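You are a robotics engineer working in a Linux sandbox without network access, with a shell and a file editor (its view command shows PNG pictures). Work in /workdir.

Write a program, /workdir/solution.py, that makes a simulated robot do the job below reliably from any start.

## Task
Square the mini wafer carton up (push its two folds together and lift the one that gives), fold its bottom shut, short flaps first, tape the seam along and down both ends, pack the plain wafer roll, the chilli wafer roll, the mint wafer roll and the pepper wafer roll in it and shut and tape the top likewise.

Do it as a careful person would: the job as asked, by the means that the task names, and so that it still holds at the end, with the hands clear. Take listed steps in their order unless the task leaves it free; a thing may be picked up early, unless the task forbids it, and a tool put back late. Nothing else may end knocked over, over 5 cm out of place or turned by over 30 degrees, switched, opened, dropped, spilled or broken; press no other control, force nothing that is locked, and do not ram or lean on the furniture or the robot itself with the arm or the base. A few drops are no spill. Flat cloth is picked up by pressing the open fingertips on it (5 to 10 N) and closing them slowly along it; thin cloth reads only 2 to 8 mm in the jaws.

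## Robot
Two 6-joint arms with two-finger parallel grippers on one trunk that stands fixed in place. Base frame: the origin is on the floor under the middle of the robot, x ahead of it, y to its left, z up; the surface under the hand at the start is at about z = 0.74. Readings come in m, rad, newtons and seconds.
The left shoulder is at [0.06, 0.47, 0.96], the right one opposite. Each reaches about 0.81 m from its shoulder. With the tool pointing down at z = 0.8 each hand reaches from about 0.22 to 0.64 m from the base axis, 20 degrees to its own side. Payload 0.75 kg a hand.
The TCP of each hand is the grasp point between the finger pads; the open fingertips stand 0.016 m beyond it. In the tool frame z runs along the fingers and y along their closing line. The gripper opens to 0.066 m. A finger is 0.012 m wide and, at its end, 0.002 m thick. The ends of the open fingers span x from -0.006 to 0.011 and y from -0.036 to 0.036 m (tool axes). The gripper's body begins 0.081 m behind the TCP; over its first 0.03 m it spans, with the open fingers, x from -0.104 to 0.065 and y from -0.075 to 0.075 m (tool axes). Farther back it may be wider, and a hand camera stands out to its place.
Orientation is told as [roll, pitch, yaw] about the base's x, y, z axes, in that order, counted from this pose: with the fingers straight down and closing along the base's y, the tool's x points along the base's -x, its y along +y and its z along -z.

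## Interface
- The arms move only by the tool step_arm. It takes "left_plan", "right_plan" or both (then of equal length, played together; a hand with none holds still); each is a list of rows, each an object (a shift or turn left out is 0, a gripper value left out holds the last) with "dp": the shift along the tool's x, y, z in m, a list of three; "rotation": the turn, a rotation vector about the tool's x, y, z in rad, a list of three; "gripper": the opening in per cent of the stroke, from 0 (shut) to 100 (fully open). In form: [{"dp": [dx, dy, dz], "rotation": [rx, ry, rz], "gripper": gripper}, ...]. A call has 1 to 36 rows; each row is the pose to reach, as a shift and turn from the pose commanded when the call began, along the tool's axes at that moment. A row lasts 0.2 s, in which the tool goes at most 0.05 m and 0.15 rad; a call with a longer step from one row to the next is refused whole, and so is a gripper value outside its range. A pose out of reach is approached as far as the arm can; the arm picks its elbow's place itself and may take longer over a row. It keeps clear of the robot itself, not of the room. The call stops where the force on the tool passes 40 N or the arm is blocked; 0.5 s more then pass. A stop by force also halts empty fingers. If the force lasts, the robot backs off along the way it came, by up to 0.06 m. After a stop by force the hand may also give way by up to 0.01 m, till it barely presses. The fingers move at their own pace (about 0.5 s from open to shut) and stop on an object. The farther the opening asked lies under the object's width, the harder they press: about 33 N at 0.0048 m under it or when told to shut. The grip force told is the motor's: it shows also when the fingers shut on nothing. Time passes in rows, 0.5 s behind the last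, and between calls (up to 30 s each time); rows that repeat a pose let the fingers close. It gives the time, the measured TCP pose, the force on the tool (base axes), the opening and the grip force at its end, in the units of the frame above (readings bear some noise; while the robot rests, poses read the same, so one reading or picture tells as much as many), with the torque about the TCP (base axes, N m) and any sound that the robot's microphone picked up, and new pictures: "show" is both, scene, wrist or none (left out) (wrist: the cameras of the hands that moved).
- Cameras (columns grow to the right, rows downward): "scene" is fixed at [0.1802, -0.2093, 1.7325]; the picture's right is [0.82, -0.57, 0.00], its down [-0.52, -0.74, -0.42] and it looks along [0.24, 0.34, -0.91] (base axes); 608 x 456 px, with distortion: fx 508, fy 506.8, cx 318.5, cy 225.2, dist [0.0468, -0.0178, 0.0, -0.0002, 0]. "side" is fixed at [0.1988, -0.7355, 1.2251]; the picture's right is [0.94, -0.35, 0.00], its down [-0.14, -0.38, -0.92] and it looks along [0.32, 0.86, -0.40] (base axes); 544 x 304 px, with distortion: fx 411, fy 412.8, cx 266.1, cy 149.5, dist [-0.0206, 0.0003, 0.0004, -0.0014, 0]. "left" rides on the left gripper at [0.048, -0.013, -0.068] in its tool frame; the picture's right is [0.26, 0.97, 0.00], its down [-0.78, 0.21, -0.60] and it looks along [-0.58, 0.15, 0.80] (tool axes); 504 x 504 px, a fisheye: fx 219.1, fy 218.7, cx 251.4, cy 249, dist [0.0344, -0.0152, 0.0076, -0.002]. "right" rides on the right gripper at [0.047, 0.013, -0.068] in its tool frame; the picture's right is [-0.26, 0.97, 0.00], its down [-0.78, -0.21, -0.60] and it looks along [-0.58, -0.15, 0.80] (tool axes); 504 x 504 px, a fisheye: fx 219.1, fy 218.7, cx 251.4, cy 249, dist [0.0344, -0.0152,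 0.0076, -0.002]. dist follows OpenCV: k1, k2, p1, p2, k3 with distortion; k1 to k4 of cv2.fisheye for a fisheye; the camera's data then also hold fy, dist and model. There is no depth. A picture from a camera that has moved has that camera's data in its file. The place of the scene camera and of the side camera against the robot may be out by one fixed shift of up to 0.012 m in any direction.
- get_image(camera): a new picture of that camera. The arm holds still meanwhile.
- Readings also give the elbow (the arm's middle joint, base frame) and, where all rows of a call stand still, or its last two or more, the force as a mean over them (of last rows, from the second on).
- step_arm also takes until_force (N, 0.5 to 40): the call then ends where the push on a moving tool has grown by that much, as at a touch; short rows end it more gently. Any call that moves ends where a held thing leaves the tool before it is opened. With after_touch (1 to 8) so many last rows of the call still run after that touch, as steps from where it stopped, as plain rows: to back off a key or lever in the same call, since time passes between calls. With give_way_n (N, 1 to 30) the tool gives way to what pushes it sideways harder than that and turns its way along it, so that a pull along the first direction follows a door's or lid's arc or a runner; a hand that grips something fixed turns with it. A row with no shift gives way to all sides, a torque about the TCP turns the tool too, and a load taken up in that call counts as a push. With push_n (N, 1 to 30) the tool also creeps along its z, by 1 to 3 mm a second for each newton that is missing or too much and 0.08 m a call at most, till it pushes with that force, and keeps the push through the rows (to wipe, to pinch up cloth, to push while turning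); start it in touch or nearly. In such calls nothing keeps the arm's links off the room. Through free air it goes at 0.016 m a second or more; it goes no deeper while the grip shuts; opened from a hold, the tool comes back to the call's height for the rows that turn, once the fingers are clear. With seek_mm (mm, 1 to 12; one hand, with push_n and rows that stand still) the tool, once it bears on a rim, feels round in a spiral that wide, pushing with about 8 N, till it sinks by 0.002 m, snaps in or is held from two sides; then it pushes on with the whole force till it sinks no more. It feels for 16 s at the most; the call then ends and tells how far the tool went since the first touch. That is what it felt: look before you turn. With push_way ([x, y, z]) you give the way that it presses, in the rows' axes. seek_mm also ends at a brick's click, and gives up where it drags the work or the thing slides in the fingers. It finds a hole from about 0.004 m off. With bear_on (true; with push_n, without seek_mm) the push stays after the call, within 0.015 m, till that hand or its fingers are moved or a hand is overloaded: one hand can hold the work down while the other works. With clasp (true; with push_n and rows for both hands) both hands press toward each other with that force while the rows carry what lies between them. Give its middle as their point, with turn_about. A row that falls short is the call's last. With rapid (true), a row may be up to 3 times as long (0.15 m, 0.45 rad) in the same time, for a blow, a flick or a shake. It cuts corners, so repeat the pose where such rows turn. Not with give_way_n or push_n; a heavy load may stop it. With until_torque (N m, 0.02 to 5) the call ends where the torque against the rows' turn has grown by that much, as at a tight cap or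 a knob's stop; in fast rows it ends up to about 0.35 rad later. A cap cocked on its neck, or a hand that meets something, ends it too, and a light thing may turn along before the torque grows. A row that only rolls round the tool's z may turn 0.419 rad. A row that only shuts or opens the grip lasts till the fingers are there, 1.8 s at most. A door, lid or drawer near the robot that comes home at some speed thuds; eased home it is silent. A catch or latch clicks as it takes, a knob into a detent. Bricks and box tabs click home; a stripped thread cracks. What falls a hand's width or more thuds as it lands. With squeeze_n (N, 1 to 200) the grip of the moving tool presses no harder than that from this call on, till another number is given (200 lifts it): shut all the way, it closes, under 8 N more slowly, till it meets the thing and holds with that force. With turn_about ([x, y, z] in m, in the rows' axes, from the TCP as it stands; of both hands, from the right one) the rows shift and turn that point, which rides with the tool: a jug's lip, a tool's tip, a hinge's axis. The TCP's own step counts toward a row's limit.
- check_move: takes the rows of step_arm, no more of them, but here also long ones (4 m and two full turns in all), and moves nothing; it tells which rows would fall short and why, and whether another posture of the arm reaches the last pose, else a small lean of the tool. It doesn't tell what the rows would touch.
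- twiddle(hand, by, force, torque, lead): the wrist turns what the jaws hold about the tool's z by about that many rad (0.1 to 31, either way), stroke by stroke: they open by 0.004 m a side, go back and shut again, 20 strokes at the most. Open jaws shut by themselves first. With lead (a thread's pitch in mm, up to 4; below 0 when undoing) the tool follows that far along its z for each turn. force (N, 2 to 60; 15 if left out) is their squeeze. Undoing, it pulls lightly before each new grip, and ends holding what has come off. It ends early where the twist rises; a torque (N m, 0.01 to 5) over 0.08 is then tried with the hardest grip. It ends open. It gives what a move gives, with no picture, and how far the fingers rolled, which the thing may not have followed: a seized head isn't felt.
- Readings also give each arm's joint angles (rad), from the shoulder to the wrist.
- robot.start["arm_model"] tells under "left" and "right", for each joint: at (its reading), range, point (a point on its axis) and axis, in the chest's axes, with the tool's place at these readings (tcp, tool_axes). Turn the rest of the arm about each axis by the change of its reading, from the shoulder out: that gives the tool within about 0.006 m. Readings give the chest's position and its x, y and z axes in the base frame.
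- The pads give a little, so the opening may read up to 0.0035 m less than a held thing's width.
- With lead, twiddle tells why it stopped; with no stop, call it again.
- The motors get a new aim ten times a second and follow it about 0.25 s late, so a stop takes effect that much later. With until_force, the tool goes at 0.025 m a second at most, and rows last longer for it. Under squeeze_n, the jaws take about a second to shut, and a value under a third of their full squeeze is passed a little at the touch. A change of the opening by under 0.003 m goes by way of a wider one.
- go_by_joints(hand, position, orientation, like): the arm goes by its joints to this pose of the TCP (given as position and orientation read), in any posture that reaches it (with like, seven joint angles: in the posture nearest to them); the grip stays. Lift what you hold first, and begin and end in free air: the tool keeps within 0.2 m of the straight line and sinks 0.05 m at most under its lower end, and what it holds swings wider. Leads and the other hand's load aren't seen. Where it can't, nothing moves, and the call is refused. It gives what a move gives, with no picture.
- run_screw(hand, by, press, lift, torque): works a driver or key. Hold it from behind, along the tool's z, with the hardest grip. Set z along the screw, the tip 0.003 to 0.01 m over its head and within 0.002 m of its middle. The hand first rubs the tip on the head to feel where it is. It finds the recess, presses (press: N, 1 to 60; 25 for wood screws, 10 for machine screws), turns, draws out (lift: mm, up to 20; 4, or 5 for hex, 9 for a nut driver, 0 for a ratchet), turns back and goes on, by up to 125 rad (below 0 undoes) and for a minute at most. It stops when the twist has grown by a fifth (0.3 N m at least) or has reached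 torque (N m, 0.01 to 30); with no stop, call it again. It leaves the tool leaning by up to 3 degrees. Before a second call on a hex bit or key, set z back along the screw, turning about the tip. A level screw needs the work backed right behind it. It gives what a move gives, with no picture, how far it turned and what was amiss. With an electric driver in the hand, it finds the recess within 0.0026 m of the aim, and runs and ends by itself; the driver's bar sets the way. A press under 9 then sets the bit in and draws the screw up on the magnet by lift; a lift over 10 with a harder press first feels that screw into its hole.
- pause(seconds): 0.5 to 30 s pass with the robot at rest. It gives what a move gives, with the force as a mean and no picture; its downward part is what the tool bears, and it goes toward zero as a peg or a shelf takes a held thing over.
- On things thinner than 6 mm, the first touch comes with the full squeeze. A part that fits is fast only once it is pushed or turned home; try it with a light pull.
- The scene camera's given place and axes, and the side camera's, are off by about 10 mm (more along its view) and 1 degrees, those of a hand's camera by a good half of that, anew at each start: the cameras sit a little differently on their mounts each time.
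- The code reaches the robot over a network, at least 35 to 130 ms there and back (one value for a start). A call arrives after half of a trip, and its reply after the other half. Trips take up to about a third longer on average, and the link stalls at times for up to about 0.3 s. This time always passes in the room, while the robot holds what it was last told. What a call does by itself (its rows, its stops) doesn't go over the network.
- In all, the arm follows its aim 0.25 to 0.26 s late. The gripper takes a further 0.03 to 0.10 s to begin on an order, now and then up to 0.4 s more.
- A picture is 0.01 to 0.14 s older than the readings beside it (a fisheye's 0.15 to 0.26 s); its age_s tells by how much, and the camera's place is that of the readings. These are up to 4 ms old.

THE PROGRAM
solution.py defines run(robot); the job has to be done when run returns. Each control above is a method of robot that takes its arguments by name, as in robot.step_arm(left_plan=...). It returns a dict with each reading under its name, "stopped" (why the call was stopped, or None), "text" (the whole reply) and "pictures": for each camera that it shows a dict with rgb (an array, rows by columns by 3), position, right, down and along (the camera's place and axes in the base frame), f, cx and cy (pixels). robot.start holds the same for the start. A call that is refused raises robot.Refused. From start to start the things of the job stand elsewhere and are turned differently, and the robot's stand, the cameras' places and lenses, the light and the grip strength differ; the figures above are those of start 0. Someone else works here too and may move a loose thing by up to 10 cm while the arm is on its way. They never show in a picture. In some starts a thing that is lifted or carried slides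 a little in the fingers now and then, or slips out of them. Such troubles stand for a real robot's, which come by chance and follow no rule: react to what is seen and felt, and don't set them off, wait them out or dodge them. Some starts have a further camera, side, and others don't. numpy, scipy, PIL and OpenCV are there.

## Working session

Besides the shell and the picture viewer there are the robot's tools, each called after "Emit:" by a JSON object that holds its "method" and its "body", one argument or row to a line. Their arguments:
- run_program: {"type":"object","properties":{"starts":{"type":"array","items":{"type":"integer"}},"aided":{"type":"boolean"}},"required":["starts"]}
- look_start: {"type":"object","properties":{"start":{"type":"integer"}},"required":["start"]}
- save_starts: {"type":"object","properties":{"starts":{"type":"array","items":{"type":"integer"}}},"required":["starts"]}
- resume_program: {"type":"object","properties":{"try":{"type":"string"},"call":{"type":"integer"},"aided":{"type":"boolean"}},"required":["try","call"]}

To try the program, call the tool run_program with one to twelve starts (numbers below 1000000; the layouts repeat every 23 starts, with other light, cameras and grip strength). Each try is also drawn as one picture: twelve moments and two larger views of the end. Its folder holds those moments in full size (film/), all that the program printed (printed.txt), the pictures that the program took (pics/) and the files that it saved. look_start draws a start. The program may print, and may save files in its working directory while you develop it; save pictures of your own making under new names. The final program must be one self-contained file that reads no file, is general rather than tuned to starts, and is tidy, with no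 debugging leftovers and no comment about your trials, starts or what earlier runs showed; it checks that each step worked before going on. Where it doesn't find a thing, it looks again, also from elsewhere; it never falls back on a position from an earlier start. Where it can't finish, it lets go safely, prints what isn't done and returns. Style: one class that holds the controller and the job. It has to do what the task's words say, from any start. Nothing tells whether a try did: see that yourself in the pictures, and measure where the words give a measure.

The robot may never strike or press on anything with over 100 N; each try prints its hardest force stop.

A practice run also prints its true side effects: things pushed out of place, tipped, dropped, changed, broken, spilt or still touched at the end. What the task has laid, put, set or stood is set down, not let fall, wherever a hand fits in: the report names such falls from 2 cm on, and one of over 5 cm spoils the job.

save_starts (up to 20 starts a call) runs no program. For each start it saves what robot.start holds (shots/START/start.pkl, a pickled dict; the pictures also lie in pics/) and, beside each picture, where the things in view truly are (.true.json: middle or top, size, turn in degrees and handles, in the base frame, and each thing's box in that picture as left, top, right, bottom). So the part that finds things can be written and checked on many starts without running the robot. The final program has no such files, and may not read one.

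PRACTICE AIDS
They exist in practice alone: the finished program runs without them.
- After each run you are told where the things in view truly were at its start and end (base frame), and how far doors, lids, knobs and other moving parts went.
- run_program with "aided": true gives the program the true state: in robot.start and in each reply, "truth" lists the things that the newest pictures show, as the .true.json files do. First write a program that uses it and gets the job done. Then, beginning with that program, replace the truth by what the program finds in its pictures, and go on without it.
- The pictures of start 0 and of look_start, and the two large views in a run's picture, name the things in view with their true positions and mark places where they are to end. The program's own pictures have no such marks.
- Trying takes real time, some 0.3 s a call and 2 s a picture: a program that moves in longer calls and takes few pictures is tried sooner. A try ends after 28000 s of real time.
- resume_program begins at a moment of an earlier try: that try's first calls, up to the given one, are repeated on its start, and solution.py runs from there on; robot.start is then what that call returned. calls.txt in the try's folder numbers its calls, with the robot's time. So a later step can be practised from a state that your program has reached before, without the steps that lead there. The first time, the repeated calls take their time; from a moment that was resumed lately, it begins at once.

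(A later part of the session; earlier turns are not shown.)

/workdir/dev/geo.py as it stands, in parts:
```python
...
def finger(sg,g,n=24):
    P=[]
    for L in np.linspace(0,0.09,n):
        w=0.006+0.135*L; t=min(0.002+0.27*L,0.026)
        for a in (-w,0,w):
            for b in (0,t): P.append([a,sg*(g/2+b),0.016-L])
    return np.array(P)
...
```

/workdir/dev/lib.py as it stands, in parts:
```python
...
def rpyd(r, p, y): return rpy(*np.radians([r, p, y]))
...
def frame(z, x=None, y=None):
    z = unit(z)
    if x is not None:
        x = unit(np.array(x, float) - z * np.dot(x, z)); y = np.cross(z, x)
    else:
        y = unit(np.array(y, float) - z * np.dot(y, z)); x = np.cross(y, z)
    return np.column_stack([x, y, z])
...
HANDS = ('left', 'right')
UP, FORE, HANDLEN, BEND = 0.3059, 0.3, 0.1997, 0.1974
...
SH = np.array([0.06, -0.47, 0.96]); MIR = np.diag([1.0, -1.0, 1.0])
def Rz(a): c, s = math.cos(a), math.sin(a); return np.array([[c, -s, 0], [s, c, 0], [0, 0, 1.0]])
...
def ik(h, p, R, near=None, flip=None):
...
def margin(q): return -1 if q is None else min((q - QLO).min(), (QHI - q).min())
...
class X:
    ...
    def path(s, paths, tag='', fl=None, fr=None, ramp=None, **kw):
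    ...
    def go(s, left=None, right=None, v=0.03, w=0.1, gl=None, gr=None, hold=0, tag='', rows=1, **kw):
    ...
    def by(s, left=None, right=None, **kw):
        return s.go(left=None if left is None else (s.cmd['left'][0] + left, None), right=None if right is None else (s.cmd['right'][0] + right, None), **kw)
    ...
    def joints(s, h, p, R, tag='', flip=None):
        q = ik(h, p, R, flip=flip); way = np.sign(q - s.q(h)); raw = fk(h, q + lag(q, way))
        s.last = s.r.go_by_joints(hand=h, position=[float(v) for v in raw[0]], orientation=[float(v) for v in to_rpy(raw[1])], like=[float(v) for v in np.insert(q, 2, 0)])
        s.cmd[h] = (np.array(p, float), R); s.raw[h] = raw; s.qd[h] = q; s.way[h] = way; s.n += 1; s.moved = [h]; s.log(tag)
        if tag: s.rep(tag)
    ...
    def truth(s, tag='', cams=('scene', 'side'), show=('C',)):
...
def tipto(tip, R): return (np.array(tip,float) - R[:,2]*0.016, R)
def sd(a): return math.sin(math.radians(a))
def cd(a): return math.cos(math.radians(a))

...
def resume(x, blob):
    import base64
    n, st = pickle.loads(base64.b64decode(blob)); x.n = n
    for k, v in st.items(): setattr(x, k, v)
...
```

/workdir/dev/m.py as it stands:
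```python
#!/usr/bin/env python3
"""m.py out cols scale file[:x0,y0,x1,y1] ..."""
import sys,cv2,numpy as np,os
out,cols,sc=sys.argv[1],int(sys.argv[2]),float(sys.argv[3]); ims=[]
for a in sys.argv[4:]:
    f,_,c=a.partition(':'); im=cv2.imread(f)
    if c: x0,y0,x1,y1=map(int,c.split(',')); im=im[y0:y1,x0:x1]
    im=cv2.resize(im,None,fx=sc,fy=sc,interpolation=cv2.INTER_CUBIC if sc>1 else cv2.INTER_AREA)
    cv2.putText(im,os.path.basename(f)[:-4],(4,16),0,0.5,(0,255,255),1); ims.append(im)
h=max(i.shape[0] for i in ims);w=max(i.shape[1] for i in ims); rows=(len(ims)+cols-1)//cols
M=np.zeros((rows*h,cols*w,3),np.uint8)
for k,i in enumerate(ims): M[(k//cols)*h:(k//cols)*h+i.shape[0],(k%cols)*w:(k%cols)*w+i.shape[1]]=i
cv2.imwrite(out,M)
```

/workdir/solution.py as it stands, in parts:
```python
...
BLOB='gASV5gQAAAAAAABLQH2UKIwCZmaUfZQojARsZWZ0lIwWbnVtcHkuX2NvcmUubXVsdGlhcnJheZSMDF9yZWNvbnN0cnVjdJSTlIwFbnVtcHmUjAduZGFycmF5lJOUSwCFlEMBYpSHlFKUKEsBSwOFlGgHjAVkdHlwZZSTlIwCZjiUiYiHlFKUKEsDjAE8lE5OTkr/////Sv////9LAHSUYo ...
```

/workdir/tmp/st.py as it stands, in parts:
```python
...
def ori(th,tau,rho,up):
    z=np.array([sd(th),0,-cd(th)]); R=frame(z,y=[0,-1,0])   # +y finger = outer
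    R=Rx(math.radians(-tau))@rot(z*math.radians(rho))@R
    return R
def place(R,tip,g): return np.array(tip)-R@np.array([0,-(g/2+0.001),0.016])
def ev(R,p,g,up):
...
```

```bash
cd /workdir; cat >> dev/lib.py <<'E'
def az(a): return np.array([cd(a), sd(a), 0.0])
def boxc(T, near=150):
    c=np.array(T['C']['centre']); yaw=T['C']['yaw']; ex=az(yaw); n=np.cross(Z,ex)
    ref=T['C inside']['top'] if 'C inside' in T else T['C back wall']['centre']
    if n@(np.array(ref)-c)<0: n=-n
    th=[T[k]['now'] if 'back' not in k else 180-T[k]['now'] for k in ('C right wall','C left wall','C back wall') if k in T]; th=th[0] if th else 90
    C=c+0.074*(cd(th)*ex+sd(th)*n); C[2]=c[2]+0.035 if c[2]>0.82 else c[2]+0.041
    return C,(yaw-near+90)%180-90+near
def endpose(C,a,side,th,tau,rho,g,tip,outer=False):
    e=az(a); w=az(a-90); X=-side*e
    w1=w*cd(tau)+Z*sd(tau); Z1=Z*cd(tau)-w*sd(tau)
    z=X*sd(th)-Z1*cd(th); up=X*cd(th)+Z1*sd(th); o=w1*cd(rho)+up*sd(rho); R=frame(z,x=up*cd(rho)-w1*sd(rho))
    P=C-X*(0.122-tip[0])+w*(0.074-tip[1])+Z*tip[2]
    return tipto(P+o*(g/2+0.001)*(-1 if outer else 1),R)
def gpath(x,fn,keys,n=3,**kw):
    K=[np.array(k,float) for k in keys]; L=[K[0]]+[a+(b-a)*j/n for a,b in zip(K,K[1:]) for j in range(1,n+1)]+[K[-1]]*kw.pop('hold',1)
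    return x.path({h:[fn(h,k) for k in L] for h in kw.pop('hands',HANDS)},**kw)
E
cat > dev/e1.py <<'E'
def run(robot):
    x = X(robot); resume(x,BLOB)
    x.joints('left',[0.36,0.25,1.02],rpyd(0,0,0))
    RS=frame(-Z,x=-EY)
    x.joints('right',[0.43,-0.1,1.02],RS)
    x.go(right=[([0.41,-0.12,1.02],Rz(math.radians(-60))@RS),([0.395,-0.125,1.0],Rz(math.radians(-122))@RS)],w=0.12)
    x.go(right=([0.395,-0.125,0.922],None),v=0.015,hold=1,tag='set'); x.go(gr=60,hold=1); x.by(right=[0,0,0.11]); T=x.truth()
    C,a=boxc(T) if T['C']['tilt']>80 else (np.array([0.43,-0.07,0.889]),150); print(C,a)
    S={'left':1,'right':-1}
    def f(h,k): return endpose(C,a,S[h],38,k[0],k[1],k[2],k[3:6])+(k[2]/0.066*100,)
    def fo(h,k): return endpose(C,a,S[h],38,k[0],k[1],k[2],k[3:6],True)+(k[2]/0.066*100,)
    def sh(al,r): return [5,15,0.066,r*sd(al)-0.004*cd(al),0.034,r*cd(al)+0.004*sd(al)]
    k0=[5,15,0.066,-0.035,0.034,0.11]
    for h in HANDS: x.joints(h,*f(h,k0)[:2])
    print(x.qd)
    gpath(x,f,[k0,sh(-35,0.06)],n=4,tag='pre'); x.truth()
    gpath(x,f,[sh(-35,0.06),sh(0,0.05),sh(30,0.05),sh(60,0.046),sh(85,0.04),sh(104,0.038)],fl=[0,0,-4],fr=[0,0,-4],tag='short'); x.truth()
    tip=sh(104,0.038)[3:]
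    gpath(x,f,[sh(104,0.038),[25,28,0.06]+tip],n=5,tag='roll'); x.truth(cams=('side',))
    gpath(x,f,[[25,28,0.06]+tip,[36,33,0.036]+tip],n=5,fl=[0,0,-6],fr=[0,0,-6],tag='close'); x.truth()
    def lo(b,r): return [0.055,r*sd(b)-0.003*cd(b),0.0037+r*cd(b)+0.003*sd(b)]
    gpath(x,fo,[[36,33,0.036]+lo(50,0.023),[22,18,0.052]+lo(56,0.032),[8,5,0.066]+lo(66,0.04)],n=4,tag='open'); x.truth(cams=('side',))
    gpath(x,fo,[[8,5,0.066]+lo(66,0.04),[-4,0,0.066]+lo(94,0.045)],n=4,fl=[0,0,-9],fr=[0,0,-9],tag='flat'); x.truth()
E
T="T['C']['tilt']=0" python3 dev/mk.py dev/e1.py 22 37
```

```text
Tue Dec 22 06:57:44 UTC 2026
/workdir/runs/022_start15 37 36 turn None
DRY FAIL TypeError("unsupported operand type(s) for -: 'NoneType' and 'float'") 14
```

```bash
cd /workdir; cat > tmp/k.py <<'E'
import sys; sys.path.insert(0,'/workdir/dev')
from lib import *
S={'left':1,'right':-1}
def sh(al,r): return [5,15,0.066,r*sd(al)-0.004*cd(al),0.034,r*cd(al)+0.004*sd(al)]
K=[[5,15,0.066,-0.035,0.034,0.11],sh(-35,0.06),sh(30,.05),sh(104,.038),[36,33,0.036]+sh(104,.038)[3:],[-4,0,0.066,0.055,0.11,0.004]]
for a in (120,135,150):
 for cx,cy in ((0.43,-0.07),(0.40,-0.07),(0.38,-0.07),(0.40,-0.11),(0.40,-0.03),(0.36,-0.03)):
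  for z in (0.889,0.824):
    o=f'{a} {cx} {cy} {z}'
    for h in HANDS:
        D=[];M=[]
        for k in K:
            p,R=endpose(np.array([cx,cy,z]),a,S[h],38,k[0],k[1],k[2],k[3:6]); w=p-R[:,2]*HANDLEN-(SH if h=='right' else MIR@SH); D.append(np.linalg.norm(w))
            q=ik(h,p,R); M.append(margin(q))
        o+=f' | {h} d={max(D):.3f} m={min(M):.2f}'
    if z>0.85: print(o)
E
python3 tmp/k.py
```

```text
120 0.43 -0.07 0.889 | left d=0.468 m=0.02 | right d=0.629 m=-1.00
120 0.4 -0.07 0.889 | left d=0.450 m=0.11 | right d=0.602 m=0.32
120 0.38 -0.07 0.889 | left d=0.440 m=0.10 | right d=0.585 m=0.48
120 0.4 -0.11 0.889 | left d=0.483 m=0.01 | right d=0.591 m=0.42
120 0.4 -0.03 0.889 | left d=0.419 m=0.21 | right d=0.616 m=-1.00
120 0.36 -0.03 0.889 | left d=0.397 m=0.19 | right d=0.582 m=0.47
135 0.43 -0.07 0.889 | left d=0.473 m=-0.04 | right d=0.691 m=-1.00
135 0.4 -0.07 0.889 | left d=0.462 m=0.07 | right d=0.665 m=-1.00
135 0.38 -0.07 0.889 | left d=0.456 m=0.14 | right d=0.647 m=-1.00
135 0.4 -0.11 0.889 | left d=0.499 m=0.12 | right d=0.651 m=-1.00
135 0.4 -0.03 0.889 | left d=0.425 m=-0.02 | right d=0.680 m=-1.00
135 0.36 -0.03 0.889 | left d=0.412 m=0.14 | right d=0.646 m=-1.00
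150 0.43 -0.07 0.889 | left d=0.512 m=0.25 | right d=0.746 m=-1.00
150 0.4 -0.07 0.889 | left d=0.504 m=0.31 | right d=0.720 m=-1.00
150 0.38 -0.07 0.889 | left d=0.499 m=0.34 | right d=0.703 m=-1.00
150 0.4 -0.11 0.889 | left d=0.542 m=0.22 | right d=0.704 m=-1.00
150 0.4 -0.03 0.889 | left d=0.466 m=0.38 | right d=0.738 m=-1.00
150 0.36 -0.03 0.889 | left d=0.456 m=0.44 | right d=0.705 m=-1.00
```

```bash
cd /workdir; python3 - <<'E'
s=open('dev/e1.py').read()
a=s.index("    x.joints('left',[0.36"); b=s.index("    S={'left'")
s=s[:a]+"    T=x.truth(); C,a=boxc(T,90); print(C,a)\n"+s[b:]
s=s.replace("    print(x.qd)\n","")
open('dev/e1.py','w').write(s)
E
python3 dev/mk.py dev/e1.py 24 44
```

```text
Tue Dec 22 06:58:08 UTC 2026
/workdir/runs/024_start15 44 42  None
dry run ok
```

Emit:
{"method": "resume_program", "body": {
  "try": "runs/024_start15",
  "call": 44,
  "aided": true
}}

```text
start 15: the program ran to its end; ended at 80 s after 20 calls; force stops 0; side effects: mixed case is still touched; mixed case back is still touched; mixed case right bottom is still touched; picture: runs/029_start15/film.png
truly, at the start (base frame, m): mini wafer carton middle [0.365, 0.032, 0.742], turned -90.0 degrees; plain wafer roll middle [0.25, 0.27, 0.765], turned -88.0 degrees; mini wafer carton inside top [0.33, 0.032, 0.816], turned -90.0 degrees; chilli wafer roll middle [0.336, 0.262, 0.765], turned -93.0 degrees; mint wafer roll middle [0.422, 0.27, 0.765], turned -89.0 degrees; pepper wafer roll middle [0.508, 0.262, 0.765], turned -92.0 degrees; mini wafer carton front bottom flap middle [0.287, 0.032, 0.742], turned to 0.0 degrees (shut 90.0, open 0.0); mini wafer carton back bottom flap middle [0.287, -0.112, 0.751], turned to 0.0 degrees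 (shut 90.0, open 0.0); mini wafer carton left bottom flap middle [0.291, 0.08, 0.748], turned to 0.0 degrees (shut 90.0, open 0.0); mini wafer carton back wall middle [0.365, -0.112, 0.751], turned to 178.0 degrees (shut 90.0, open 0.0); mini wafer carton left wall middle [0.365, 0.08, 0.748], turned to 2.0 degrees (shut 90.0, open 0.0); mini wafer carton front top flap middle [0.443, 0.032, 0.742], turned to 0.0 degrees (shut 90.0, open 0.0); mini wafer carton back top flap middle [0.443, -0.112, 0.751], turned to 0.0 degrees (shut 90.0, open 0.0); mini wafer carton left top flap middle [0.439, 0.08, 0.748], turned to 0.0 degrees (shut 90.0, open 0.0)
truly, at the end (base frame, m): mini wafer carton middle [0.23, 0.029, 0.853], turned -60.0 degrees; plain wafer roll middle [0.25, 0.27, 0.765], turned -88.0 degrees; mini wafer carton inside top [0.284, 0.058, 0.907], turned -60.0 degrees; chilli wafer roll middle [0.336, 0.262, 0.765], turned -93.0 degrees; mint wafer roll middle [0.422, 0.27, 0.765], turned -89.0 degrees; pepper wafer roll middle [0.508, 0.262, 0.765], turned -92.0 degrees; mini wafer carton right bottom flap middle [0.335, -0.128, 0.926], turned to 2.3 degrees (shut 90.0, open 0.0); mini wafer carton right wall middle [0.35, -0.116, 0.855], turned to 26.3 degrees (shut 90.0, open 0.0); mini wafer carton back wall middle [0.352, -0.051, 0.867], turned to 153.7 degrees (shut 90.0, open 0.0); mini wafer carton back bottom flap middle [0.335, -0.064, 0.942], turned to -0.8 degrees (shut 90.0, open 0.0); mini wafer carton back top flap middle [0.369, -0.037, 0.793], turned to -0.3 degrees (shut 90.0, open 0.0); mini wafer carton right top flap middle [0.366, -0.103, 0.784], turned to -0.0 degrees (shut 90.0, open 0.0); mini wafer carton left wall middle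 [0.232, 0.095, 0.866], turned to 26.3 degrees (shut 90.0, open 0.0); mini wafer carton front bottom flap middle [0.213, 0.016, 0.928], turned to 0.1 degrees (shut 90.0, open 0.0); mini wafer carton front top flap middle [0.249, 0.044, 0.78], turned to 3.4 degrees (shut 90.0, open 0.0); mini wafer carton left bottom flap middle [0.215, 0.081, 0.936], turned to 1.3 degrees (shut 90.0, open 0.0)
truly, parts that move: mini wafer carton front bottom flap turns from 90 (shut) to 0 (open) degrees: 0 at the start, 0 to 0.2 on the way, 0.1 at the end; mini wafer carton back bottom flap turns from 90 (shut) to 0 (open) degrees: 0 at the start, -1.3 to 2.8 on the way, -0.8 at the end; mini wafer carton left bottom flap turns from 90 (shut) to 0 (open) degrees: 0 at the start, 0 to 1.4 on the way, 1.3 at the end; mini wafer carton back wall turns from 90 (shut) to 0 (open) degrees: 178 at the start, 105 to 178 on the way, 153.7 at the end; mini wafer carton left wall turns from 90 (shut) to 0 (open) degrees: 2 at the start, 2 to 75 on the way, 26.3 at the end; mini wafer carton front top flap turns from 90 (shut) to 0 (open) degrees: 0 at the start, -0.3 to 3.4 on the way, 3.4 at the end; mini wafer carton back top flap turns from 90 (shut) to 0 (open) degrees: 0 at the start, -0.4 to 0 on the way, -0.3 at the end; mini wafer carton left top flap turns from 90 (shut) to 0 (open) degrees: 0 at the start, 0 to 0 on the way, 0 at the end
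#46  walls r/b/l 74.8/105.2/74.8 bottom f/b/l/r 0.2/-1.3/0/-0 top f/b/l/r ?/0/0/-0 | C [0.294, -0.041, 0.854] yaw -88.0 tilt 90
[ 0.366  -0.0579  0.889 ] 92.0
#49 pre |l 432,107,957 e=0,-0,1 eR=0,0,-0 F=1,-1,1 g=66.0/0 |r 443,-219,956 e=0,-1,-0 eR=-0,-0,0 F=-0,-1,1 g=65.6/0
#51  walls r/b/l 74.8/105.2/74.8 bottom f/b/l/r 0.2/-1.3/0/-0 top f/b/l/r ?/0/0/-0 | C [0.294, -0.041, 0.854] yaw -88.0 tilt 90
#52 short |l 432,35,896 e=-2,3,-9 eR=1,1,-0 F=1,-1,3 g=66.1/0 |r 438,-144,904 e=-2,-1,-1 eR=-0,0,0 F=-1,-1,9 g=65.8/1
#54  walls r/b/l 28.8/151.2/28.8 bottom f/b/l/r 0.1/2.1/1.4/-0.2 top f/b/l/r ?/-0.4/0/-0 | C [0.314, 0.009, 0.854] yaw -66.0 tilt 90
#55 roll |l 415,29,903 e=-4,2,-12 eR=1,1,-0 F=3,-4,-1 g=59.9/0 |r 422,-141,907 e=-3,-3,-8 eR=-1,1,0 F=5,1,-0 g=60.3/1
#56  walls r/b/l 40.2/139.8/40.2 bottom f/b/l/r ?/2.8/1.4/-1.5 top f/b/l/r -0.3/-0.3/0/-0 | C [0.267, -0.007, 0.851] yaw -55.0 tilt 66
#57 close |l 401,35,892 e=-4,6,-16 eR=2,2,0 F=3,-3,-1 g=36.5/0 |r 408,-146,899 e=-3,-3,-9 eR=-1,1,-0 F=3,2,-2 g=36.1/0
#59  walls r/b/l 38.7/141.3/38.7 bottom f/b/l/r 0.1/0.1/?/-1.3 top f/b/l/r 2.1/-0.3/0/-0 | C [0.256, 0.006, 0.823] yaw -52.0 tilt 46
#60 open |l 366,26,905 e=-1,5,-12 eR=1,1,-0 F=-2,3,-1 g=65.8/0 |r 371,-142,909 e=-2,-5,-8 eR=-1,0,1 F=-4,-2,-1 g=65.8/0
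#61  walls r/b/l 36.7/143.3/36.7 bottom f/b/l/r 0.1/-0.3/1.3/1.4 top f/b/l/r 1.3/-0.3/?/-0 | C [0.229, 0.016, 0.848] yaw -60.0 tilt 66
#62 flat |l 356,26,890 e=-3,7,-17 eR=2,1,-0 F=-2,3,1 g=65.8/0 |r 364,-141,898 e=-1,-6,-9 eR=-1,0,0 F=-2,-4,4 g=65.8/0
#64  walls r/b/l 26.3/153.7/26.3 bottom f/b/l/r 0.1/-0.8/1.3/2.3 top f/b/l/r 3.4/-0.3/?/-0 | C [0.23, 0.029, 0.853] yaw -60.0 tilt 74
```

```bash
cd /workdir; P=runs/029_start15/pics; ls $P/*.png | head -8; python3 dev/m.py tmp/a.png 2 2 $(ls $P/*scene.png | sed -n '2,3p' | sed 's/$/:250,50,608,350/') $(ls $P/*side.png | sed -n '3,4p' | sed 's/$/:130,0,430,240/')
```

```text
runs/029_start15/pics/060_side.png
runs/029_start15/pics/061_scene.png
runs/029_start15/pics/062_side.png
runs/029_start15/pics/067_scene.png
runs/029_start15/pics/068_side.png
runs/029_start15/pics/070_scene.png
runs/029_start15/pics/071_side.png
runs/029_start15/pics/073_side.png
```

View /workdir/tmp/a.png

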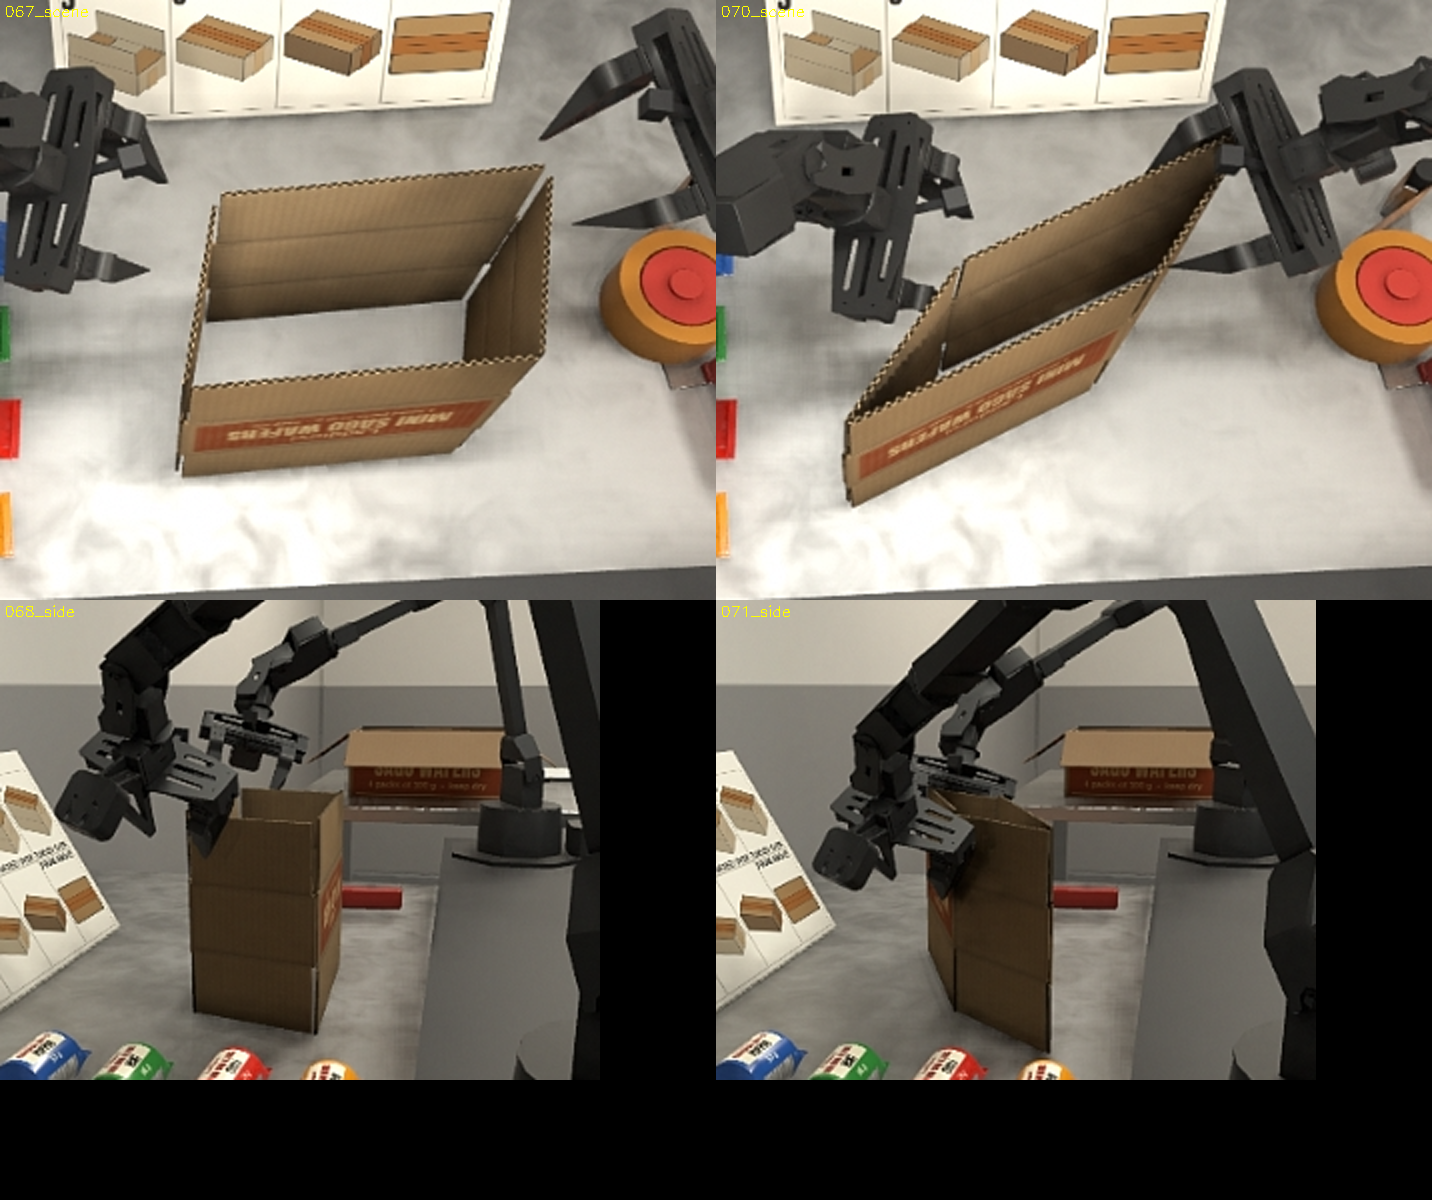

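```bash
cd /workdir; cat > dev/e1.py <<'E'
def run(robot):
    x = X(robot); resume(x,BLOB)
    C,a=np.array([0.366,-0.063,0.889]),91
    S={'left':1,'right':-1}
    def f(h,k): return endpose(C,a,S[h],38,k[0],k[1],k[2],k[3:6])+(k[2]/0.066*100,)
    def fo(h,k): return endpose(C,a,S[h],38,k[0],k[1],k[2],k[3:6],True)+(k[2]/0.066*100,)
    def sh(al,r): return [5,15,0.066,r*sd(al)-0.004*cd(al),0.034,r*cd(al)+0.004*sd(al)]
    k0=[5,15,0.066,-0.03,0.034,0.08]
    x.by(left=[0,0.05,0.03],right=[0,-0.05,0.03])
    for h in HANDS: x.joints(h,*f(h,k0)[:2])
    gpath(x,f,[k0,sh(30,0.05)],n=4,tag='pre')
    gpath(x,f,[sh(30,0.05),sh(60,0.046),sh(85,0.04),sh(104,0.038)],fl=[0,0,-4],fr=[0,0,-4],tag='short'); x.truth()
    tip=sh(104,0.038)[3:]
    gpath(x,f,[sh(104,0.038),[25,28,0.06]+tip],n=5,tag='roll'); x.truth(cams=('side',))
    gpath(x,f,[[25,28,0.06]+tip,[36,33,0.036]+tip],n=5,fl=[0,0,-6],fr=[0,0,-6],tag='close'); x.truth()
    def lo(b,r): return [0.055,r*sd(b)-0.003*cd(b),0.0037+r*cd(b)+0.003*sd(b)]
    gpath(x,fo,[[36,33,0.036]+lo(50,0.023),[22,18,0.052]+lo(56,0.032),[8,5,0.066]+lo(66,0.04)],n=4,tag='open'); x.truth(cams=('side',))
    gpath(x,fo,[[8,5,0.066]+lo(66,0.04),[-4,0,0.066]+lo(94,0.045)],n=4,fl=[0,0,-9],fr=[0,0,-9],tag='flat'); x.truth()
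E
python3 dev/mk.py dev/e1.py 26 57
```

```text
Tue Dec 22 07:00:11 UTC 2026
/workdir/runs/026_start15 57 55 off None
dry run ok
```

Emit:
{"method": "resume_program", "body": {
  "try": "runs/026_start15",
  "call": 57,
  "aided": true
}}

```text
start 15: the program ran to its end; ended at 113 s after 17 calls; force stops 0; side effects: mixed case back is still touched; mixed case left bottom is still touched; mixed case right bottom is still touched; mixed case back bottom is still touched; picture: runs/030_start15/film.png
truly, at the start (base frame, m): mini wafer carton middle [0.365, 0.032, 0.742], turned -90.0 degrees; plain wafer roll middle [0.25, 0.27, 0.765], turned -88.0 degrees; mini wafer carton inside top [0.33, 0.032, 0.816], turned -90.0 degrees; chilli wafer roll middle [0.336, 0.262, 0.765], turned -93.0 degrees; mint wafer roll middle [0.422, 0.27, 0.765], turned -89.0 degrees; pepper wafer roll middle [0.508, 0.262, 0.765], turned -92.0 degrees; mini wafer carton front bottom flap middle [0.287, 0.032, 0.742], turned to 0.0 degrees (shut 90.0, open 0.0); mini wafer carton back bottom flap middle [0.287, -0.112, 0.751], turned to 0.0 degrees (shut 90.0, open 0.0); mini wafer carton left bottom flap middle [0.291, 0.08, 0.748], turned to 0.0 degrees (shut 90.0, open 0.0); mini wafer carton back wall middle [0.365, -0.112, 0.751], turned to 178.0 degrees (shut 90.0, open 0.0); mini wafer carton left wall middle [0.365, 0.08, 0.748], turned to 2.0 degrees (shut 90.0, open 0.0); mini wafer carton front top flap middle [0.443, 0.032, 0.742], turned to 0.0 degrees (shut 90.0, open 0.0); mini wafer carton back top flap middle [0.443, -0.112, 0.751], turned to 0.0 degrees (shut 90.0, open 0.0); mini wafer carton left top flap middle [0.439, 0.08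, 0.748], turned to 0.0 degrees (shut 90.0, open 0.0)
truly, at the end (base frame, m): mini wafer carton middle [0.24, -0.067, 0.854], turned -87.0 degrees; plain wafer roll middle [0.25, 0.27, 0.765], turned -88.0 degrees; mini wafer carton inside top [0.315, -0.062, 0.889], turned -87.0 degrees; chilli wafer roll middle [0.336, 0.262, 0.765], turned -93.0 degrees; mint wafer roll middle [0.422, 0.27, 0.765], turned -89.0 degrees; pepper wafer roll middle [0.508, 0.262, 0.765], turned -92.0 degrees; mini wafer carton right bottom flap middle [0.321, -0.149, 0.89], turned to 90.9 degrees (shut 90.0, open 0.0); mini wafer carton left bottom flap middle [0.309, 0.02, 0.888], turned to 94.3 degrees (shut 90.0, open 0.0); mini wafer carton right wall middle [0.322, -0.186, 0.854], turned to 88.0 degrees (shut 90.0, open 0.0); mini wafer carton left wall middle [0.308, 0.057, 0.854], turned to 88.0 degrees (shut 90.0, open 0.0); mini wafer carton back bottom flap middle [0.382, -0.063, 0.931], turned to 10.4 degrees (shut 90.0, open 0.0); mini wafer carton back wall middle [0.389, -0.063, 0.854], turned to 92.0 degrees (shut 90.0, open 0.0); mini wafer carton right top flap middle [0.322, -0.186, 0.78], turned to -0.0 degrees (shut 90.0, open 0.0); mini wafer carton left top flap middle [0.308, 0.057, 0.78], turned to 0.0 degrees (shut 90.0, open 0.0); mini wafer carton front bottom flap middle [0.24, -0.067, 0.932], turned to -1.3 degrees (shut 90.0, open 0.0); mini wafer carton back top flap middle [0.388, -0.063, 0.776], turned to 0.7 degrees (shut 90.0, open 0.0)
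truly, parts that move: mini wafer carton front bottom flap turns from 90 (shut) to 0 (open) degrees: 0 at the start, -1.5 to 0 on the way, -1.3 at the end; mini wafer carton back bottom flap turns from 90 (shut) to 0 (open) degrees: 0 at the start, -1.5 to 31.6 on the way, 10.4 at the end; mini wafer carton left bottom flap turns from 90 (shut) to 0 (open) degrees: 0 at the start, 0 to 119.1 on the way, 94.3 at the end; mini wafer carton back wall turns from 90 (shut) to 0 (open) degrees: 178 at the start, 92 to 178 on the way, 92 at the end; mini wafer carton left wall turns from 90 (shut) to 0 (open) degrees: 2 at the start, 2 to 88 on the way, 88 at the end; mini wafer carton front top flap turns from 90 (shut) to 0 (open) degrees: 0 at the start, 0 to 1.5 on the way, 1.5 at the end; mini wafer carton back top flap turns from 90 (shut) to 0 (open) degrees: 0 at the start, -4 to 0.7 on the way, 0.7 at the end; mini wafer carton left top flap turns from 90 (shut) to 0 (open) degrees: 0 at the start, 0 to 0 on the way, 0 at the end
#61 pre |l 435,42,954 e=-0,1,-1 eR=0,0,-0 F=-3,3,-0 g=65.8/0 |r 439,-166,955 e=-0,-1,0 eR=-0,-0,0 F=-2,-2,-1 g=65.7/0
#62 short |l 433,25,903 e=-3,-0,-2 eR=0,1,0 F=1,-2,7 g=65.5/0 |r 436,-148,901 e=-2,0,-3 eR=-0,0,-0 F=1,2,5 g=65.4/0
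#64  walls r/b/l 87.3/92.7/87.3 bottom f/b/l/r -1.4/-1.4/119.1/106.8 top f/b/l/r ?/-0.1/0/-0 | C [0.292, -0.061, 0.854] yaw -89.0 tilt 90
#65 roll |l 420,22,918 e=-1,2,3 eR=-0,0,0 F=6,-4,4 g=59.3/1 |r 420,-145,913 e=-3,-0,-2 eR=-0,0,-0 F=3,2,2 g=59.4/0
#66  walls r/b/l 87.2/92.8/87.2 bottom f/b/l/r -1.4/10.4/108.3/104.8 top f/b/l/r ?/-2.1/0/-0 | C [0.28, -0.065, 0.854] yaw -87.0 tilt 90
#67 close |l 406,25,913 e=-1,1,5 eR=-0,0,0 F=5,-5,6 g=35.0/1 |r 407,-149,906 e=-2,-1,-2 eR=-0,0,-0 F=3,3,2 g=34.6/0
#69  walls r/b/l 87.3/92.7/87.3 bottom f/b/l/r -1.3/31.6/102.6/101.9 top f/b/l/r ?/-4/0/-0 | C [0.267, -0.066, 0.854] yaw -87.0 tilt 90
#70 open |l 366,19,908 e=-2,3,-10 eR=1,1,-0 F=-3,3,2 g=65.7/0 |r 369,-145,911 e=-2,-3,-7 eR=-1,0,0 F=-2,-2,2 g=65.7/0
#71  walls r/b/l 87.9/92.1/87.9 bottom f/b/l/r -1.3/13.3/104/90.3 top f/b/l/r ?/-2.2/0/-0 | C [0.238, -0.068, 0.854] yaw -86.0 tilt 90
#72 flat |l 361,17,907 e=1,3,-0 eR=0,-1,-0 F=-4,5,13 g=65.7/0 |r 362,-144,901 e=-1,-5,-7 eR=-1,0,1 F=-4,-3,5 g=65.7/0
#74  walls r/b/l 88/92/88 bottom f/b/l/r -1.3/10.4/94.3/90.9 top f/b/l/r ?/0.7/0/-0 | C [0.24, -0.067, 0.854] yaw -87.0 tilt 90
```

```bash
cd /workdir; P=runs/030_start15/pics; ls $P/*.png | tr '\n' ' '; python3 dev/m.py tmp/a.png 3 2.2 $(ls $P/*scene.png | sed -n '1,3p' | sed 's/$/:300,70,580,330/') $(ls $P/*side.png | sed -n '2p;4p;6p' | sed 's/$/:150,0,400,230/')
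```

```text
runs/030_start15/pics/078_side.png runs/030_start15/pics/085_scene.png runs/030_start15/pics/086_side.png runs/030_start15/pics/088_side.png runs/030_start15/pics/091_scene.png runs/030_start15/pics/092_side.png runs/030_start15/pics/094_side.png runs/030_start15/pics/096_scene.png runs/030_start15/pics/097_side.png 
```

View /workdir/tmp/a.png

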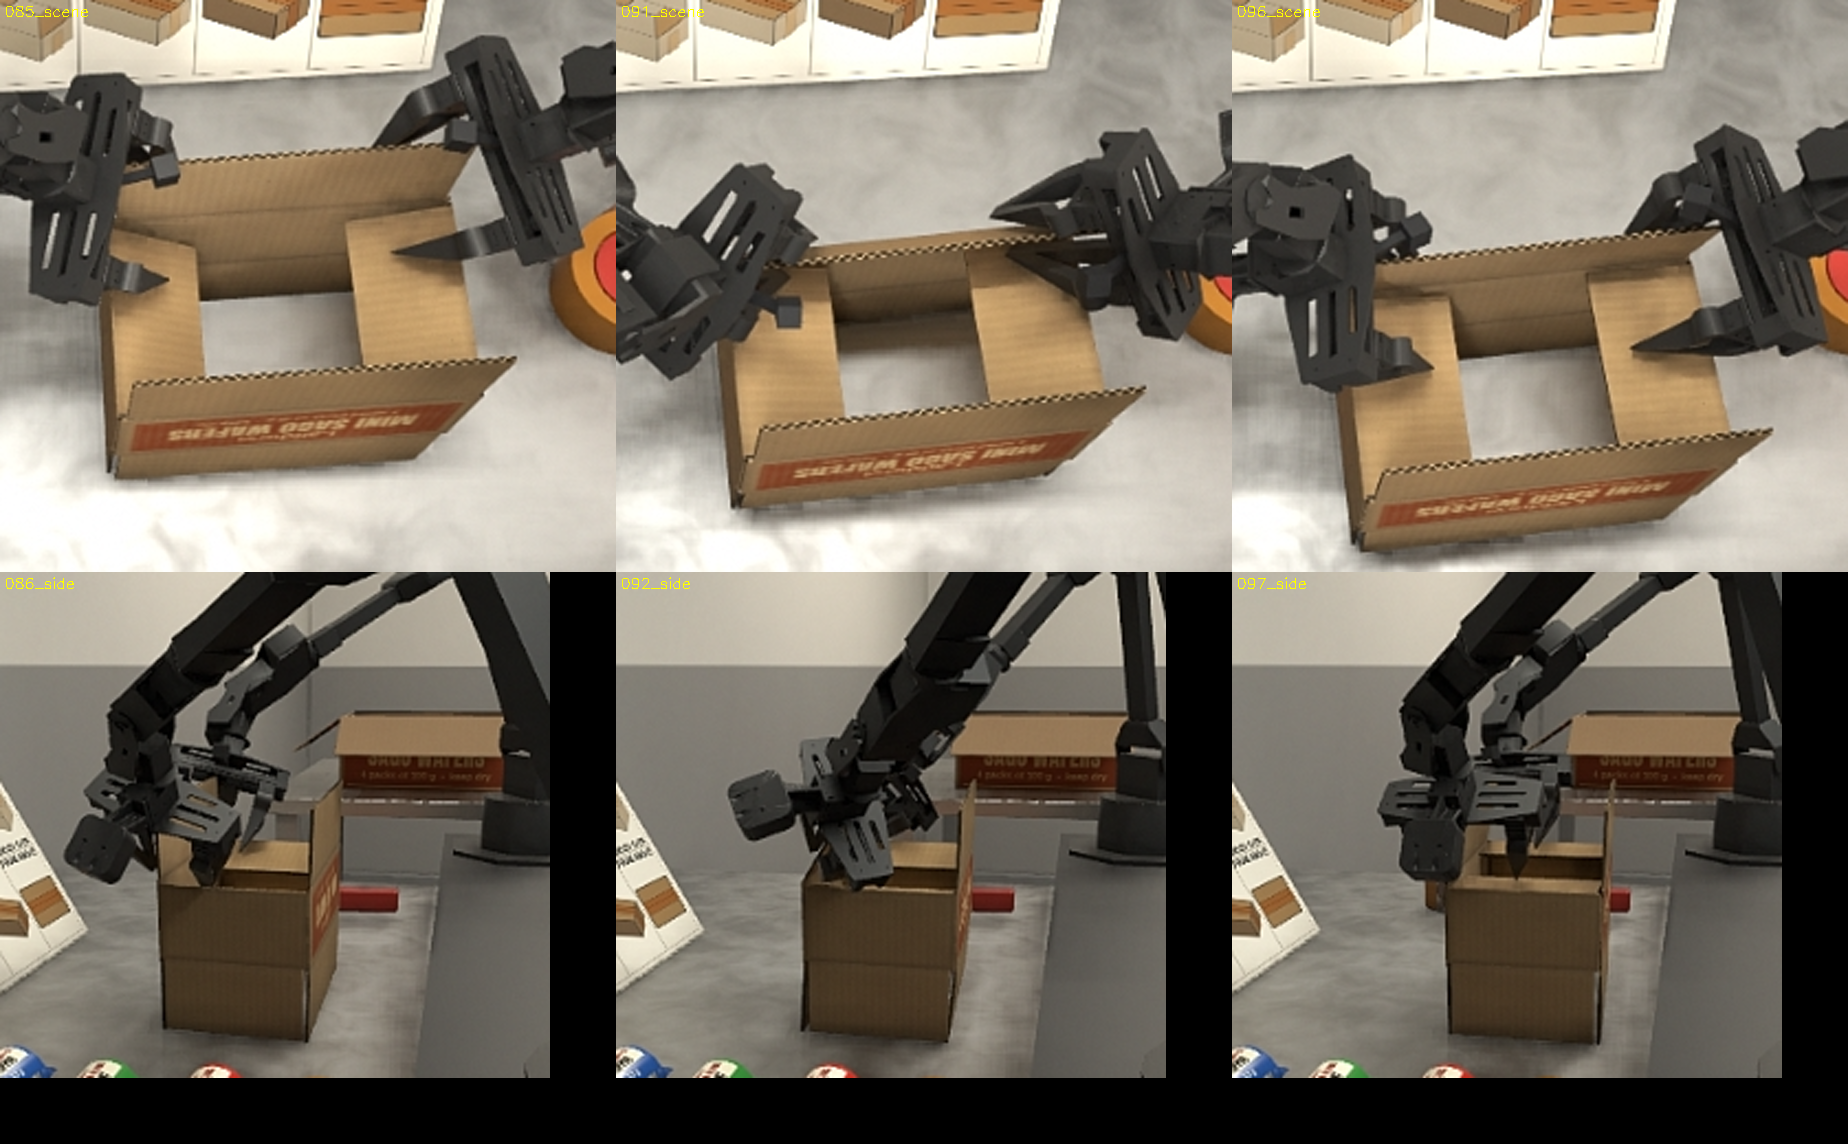

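```bash
cd /workdir; cat > tmp/st2.py <<'E'
import sys; sys.path.insert(0,'/workdir/dev'); sys.path.insert(0,'/workdir/tmp')
from st import *
def rimpose(th,tau,rho,g,si,ur):
    R=ori(th,tau,-rho,1); p=place(R,(si,0,0),g); I=finger(-1,g,91)@R.T+p
    m=np.abs(I[:,0])<0.002; k=np.where(m)[0][I[m,2].argmin()]; d=np.array([0,ur-I[k,1],0.002-I[k,2]]); p=p+d; I=I+d
    m=I[:,0]>0.006; al=np.degrees(np.arctan2(I[m,0],I[m,2]-0.002)).max()
    return R,p,al,I[:6].mean(0)
def show2(th,tau,rho,g,si,ur):
    R,p,al,tip=rimpose(th,tau,rho,g,si,ur); e=ev(R,p,g,1 if R[2,0]>0 or rho>35 else -1); e.pop('rim')
    print(th,tau,rho,g,si,ur,'al',round(al),{k:round(v*(1 if k=='beta' else 1000)) for k,v in e.items()},'tip',np.round(tip*1000),'outer',np.round((tip+R[:,1]*g)*1000))
if __name__=='__main__':
  for th in (45,52):
    for tau,rho,g in ((0,10,.066),(10,10,.066),(25,25,.066),(35,35,.05),(35,35,.036),(40,35,.03),(45,30,.03),(45,20,.028),(35,45,.03)):
        show2(th,tau,rho,g,0.03,0.055)
E
python3 tmp/st2.py
```

```text
45 0 10 0.066 0.03 0.055 al 123 {'beta': -17, 'r': 48, 'outer': 13, 'inner': 43, 'bodyA': 4, 'B': 59, 'wall': 17} tip [ 30.  48. -11.] outer [ 38. -17.  -2.]
45 10 10 0.066 0.03 0.055 al 121 {'beta': -4, 'r': 57, 'outer': 4, 'inner': 43, 'bodyA': 8, 'B': 49, 'wall': 19} tip [30. 46. -9.] outer [ 38. -17.  10.]
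45 25 25 0.066 0.03 0.055 al 114 {'beta': 19, 'r': 69, 'outer': 0, 'inner': 42, 'bodyA': 32, 'B': 35, 'wall': 31} tip [30. 47. -6.] outer [50.  1. 37.]
45 35 35 0.05 0.03 0.055 al 110 {'beta': 46, 'r': 45, 'outer': 0, 'inner': 28, 'bodyA': 39, 'B': 9, 'wall': 37} tip [30. 48. -6.] outer [50. 26. 35.]
45 35 35 0.036 0.03 0.055 al 110 {'beta': 63, 'r': 42, 'outer': 0, 'inner': 14, 'bodyA': 38, 'B': 7, 'wall': 33} tip [30. 48. -6.] outer [45. 32. 23.]
45 40 35 0.03 0.03 0.055 al 108 {'beta': 69, 'r': 45, 'outer': 0, 'inner': 9, 'bodyA': 40, 'B': 5, 'wall': 35} tip [30. 48. -5.] outer [42. 37. 20.]
45 45 30 0.03 0.03 0.055 al 105 {'beta': 66, 'r': 44, 'outer': 0, 'inner': 12, 'bodyA': 40, 'B': 2, 'wall': 35} tip [30. 46. -4.] outer [41. 35. 22.]
45 45 20 0.028 0.03 0.055 al 105 {'beta': 63, 'r': 39, 'outer': 0, 'inner': 14, 'bodyA': 37, 'B': 5, 'wall': 30} tip [30. 44. -3.] outer [37. 30. 21.]
45 35 45 0.03 0.03 0.055 al 110 {'beta': 75, 'r': 48, 'outer': 0, 'inner': 3, 'bodyA': 42, 'B': 6, 'wall': 39} tip [30. 50. -7.] outer [45. 41. 18.]
52 0 10 0.066 0.03 0.055 al 116 {'beta': -19, 'r': 41, 'outer': 13, 'inner': 44, 'bodyA': 7, 'B': 64, 'wall': 17} tip [30. 49. -6.] outer [ 37. -16.   3.]
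52 10 10 0.066 0.03 0.055 al 114 {'beta': -6, 'r': 50, 'outer': 5, 'inner': 44, 'bodyA': 14, 'B': 55, 'wall': 19} tip [30. 47. -5.] outer [ 37. -15.  15.]
52 25 25 0.066 0.03 0.055 al 108 {'beta': 19, 'r': 70, 'outer': 0, 'inner': 42, 'bodyA': 33, 'B': 36, 'wall': 36} tip [30. 49. -3.] outer [47.  4. 42.]
52 35 35 0.05 0.03 0.055 al 104 {'beta': 45, 'r': 51, 'outer': 0, 'inner': 30, 'bodyA': 41, 'B': 14, 'wall': 43} tip [30. 51. -2.] outer [48. 30. 40.]
52 35 35 0.036 0.03 0.055 al 104 {'beta': 59, 'r': 48, 'outer': 0, 'inner': 18, 'bodyA': 39, 'B': 12, 'wall': 38} tip [30. 51. -2.] outer [43. 36. 28.]
52 40 35 0.03 0.03 0.055 al 102 {'beta': 66, 'r': 50, 'outer': 0, 'inner': 13, 'bodyA': 42, 'B': 9, 'wall': 40} tip [30. 50. -2.] outer [41. 40. 24.]
52 45 30 0.03 0.03 0.055 al 100 {'beta': 64, 'r': 50, 'outer': 0, 'inner': 15, 'bodyA': 42, 'B': 7, 'wall': 40} tip [30. 49. -1.] outer [39. 39. 26.]
52 45 20 0.028 0.03 0.055 al 100 {'beta': 61, 'r': 44, 'outer': 0, 'inner': 17, 'bodyA': 39, 'B': 10, 'wall': 34} tip [30. 47.  0.] outer [36. 33. 24.]
52 35 45 0.03 0.03 0.055 al 104 {'beta': 71, 'r': 53, 'outer': 0, 'inner': 8, 'bodyA': 43, 'B': 11, 'wall': 43} tip [30. 52. -4.] outer [43. 44. 22.]
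```

```bash
cd /workdir; cat >> dev/lib.py <<'E'
def rimpose(C,a,side,th,tau,rho,g,s,u,z):
    e=az(a); w=az(a-90); X=-side*e
    w1=w*cd(tau)+Z*sd(tau); Z1=Z*cd(tau)-w*sd(tau)
    d=X*sd(th)-Z1*cd(th); up=X*cd(th)+Z1*sd(th); o=w1*cd(rho)+up*sd(rho); R=frame(d,x=up*cd(rho)-w1*sd(rho))
    P=C-X*(0.122-s)+w*(0.074-u)+Z*(0.002+z)
    return tipto(P+d*0.036+R[:,0]*0.0108+o*(g/2+0.0117),R)
E
cat > dev/e1.py <<'E'
def run(robot):
    x = X(robot); resume(x,BLOB)
    C,a=np.array([0.366,-0.063,0.889]),91
    S={'left':1,'right':-1}
    def f(h,k): return rimpose(C,a,S[h],54,*k)+(k[2]/0.066*100,)
    k0=[8,12,0.066,-0.04,0.053,0.07]; k1=[8,12,0.066,-0.005,0.053,0.03]; k2=[8,12,0.066,0,0.053,0]; k3=[25,25,0.062,0,0.053,0]; k4=[37,34,0.045,0,0.053,0]; k5=[39,35,0.032,0,0.053,0]
    x.by(left=[0,0.05,0.03],right=[0,-0.05,0.03])
    for h in HANDS: x.joints(h,*f(h,k0)[:2])
    gpath(x,f,[k0,k1,k2],n=4)
    gpath(x,f,[k2,k2],fl=[0,0,-15],fr=[0,0,-15],tag='short'); x.truth()
    gpath(x,f,[k2,k3],n=5,tag='roll'); x.truth(cams=('side',))
    gpath(x,f,[k3,k4],n=5,tag='k4'); x.truth(cams=('side',))
    gpath(x,f,[k4,k5],n=3,tag='k5'); x.truth()
    robot.pause(seconds=8); x.n+=1
    gpath(x,f,[k5,k4,k3,k2],n=3,tag='back'); x.truth(cams=('side',))
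    gpath(x,f,[k2,k1,k0],n=3,fl=[0,0,0],fr=[0,0,0],ramp=2,tag='off'); x.truth()
E
python3 dev/mk.py dev/e1.py 26 57
```

```text
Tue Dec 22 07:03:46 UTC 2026
/workdir/runs/026_start15 57 55 off None
dry run ok
```

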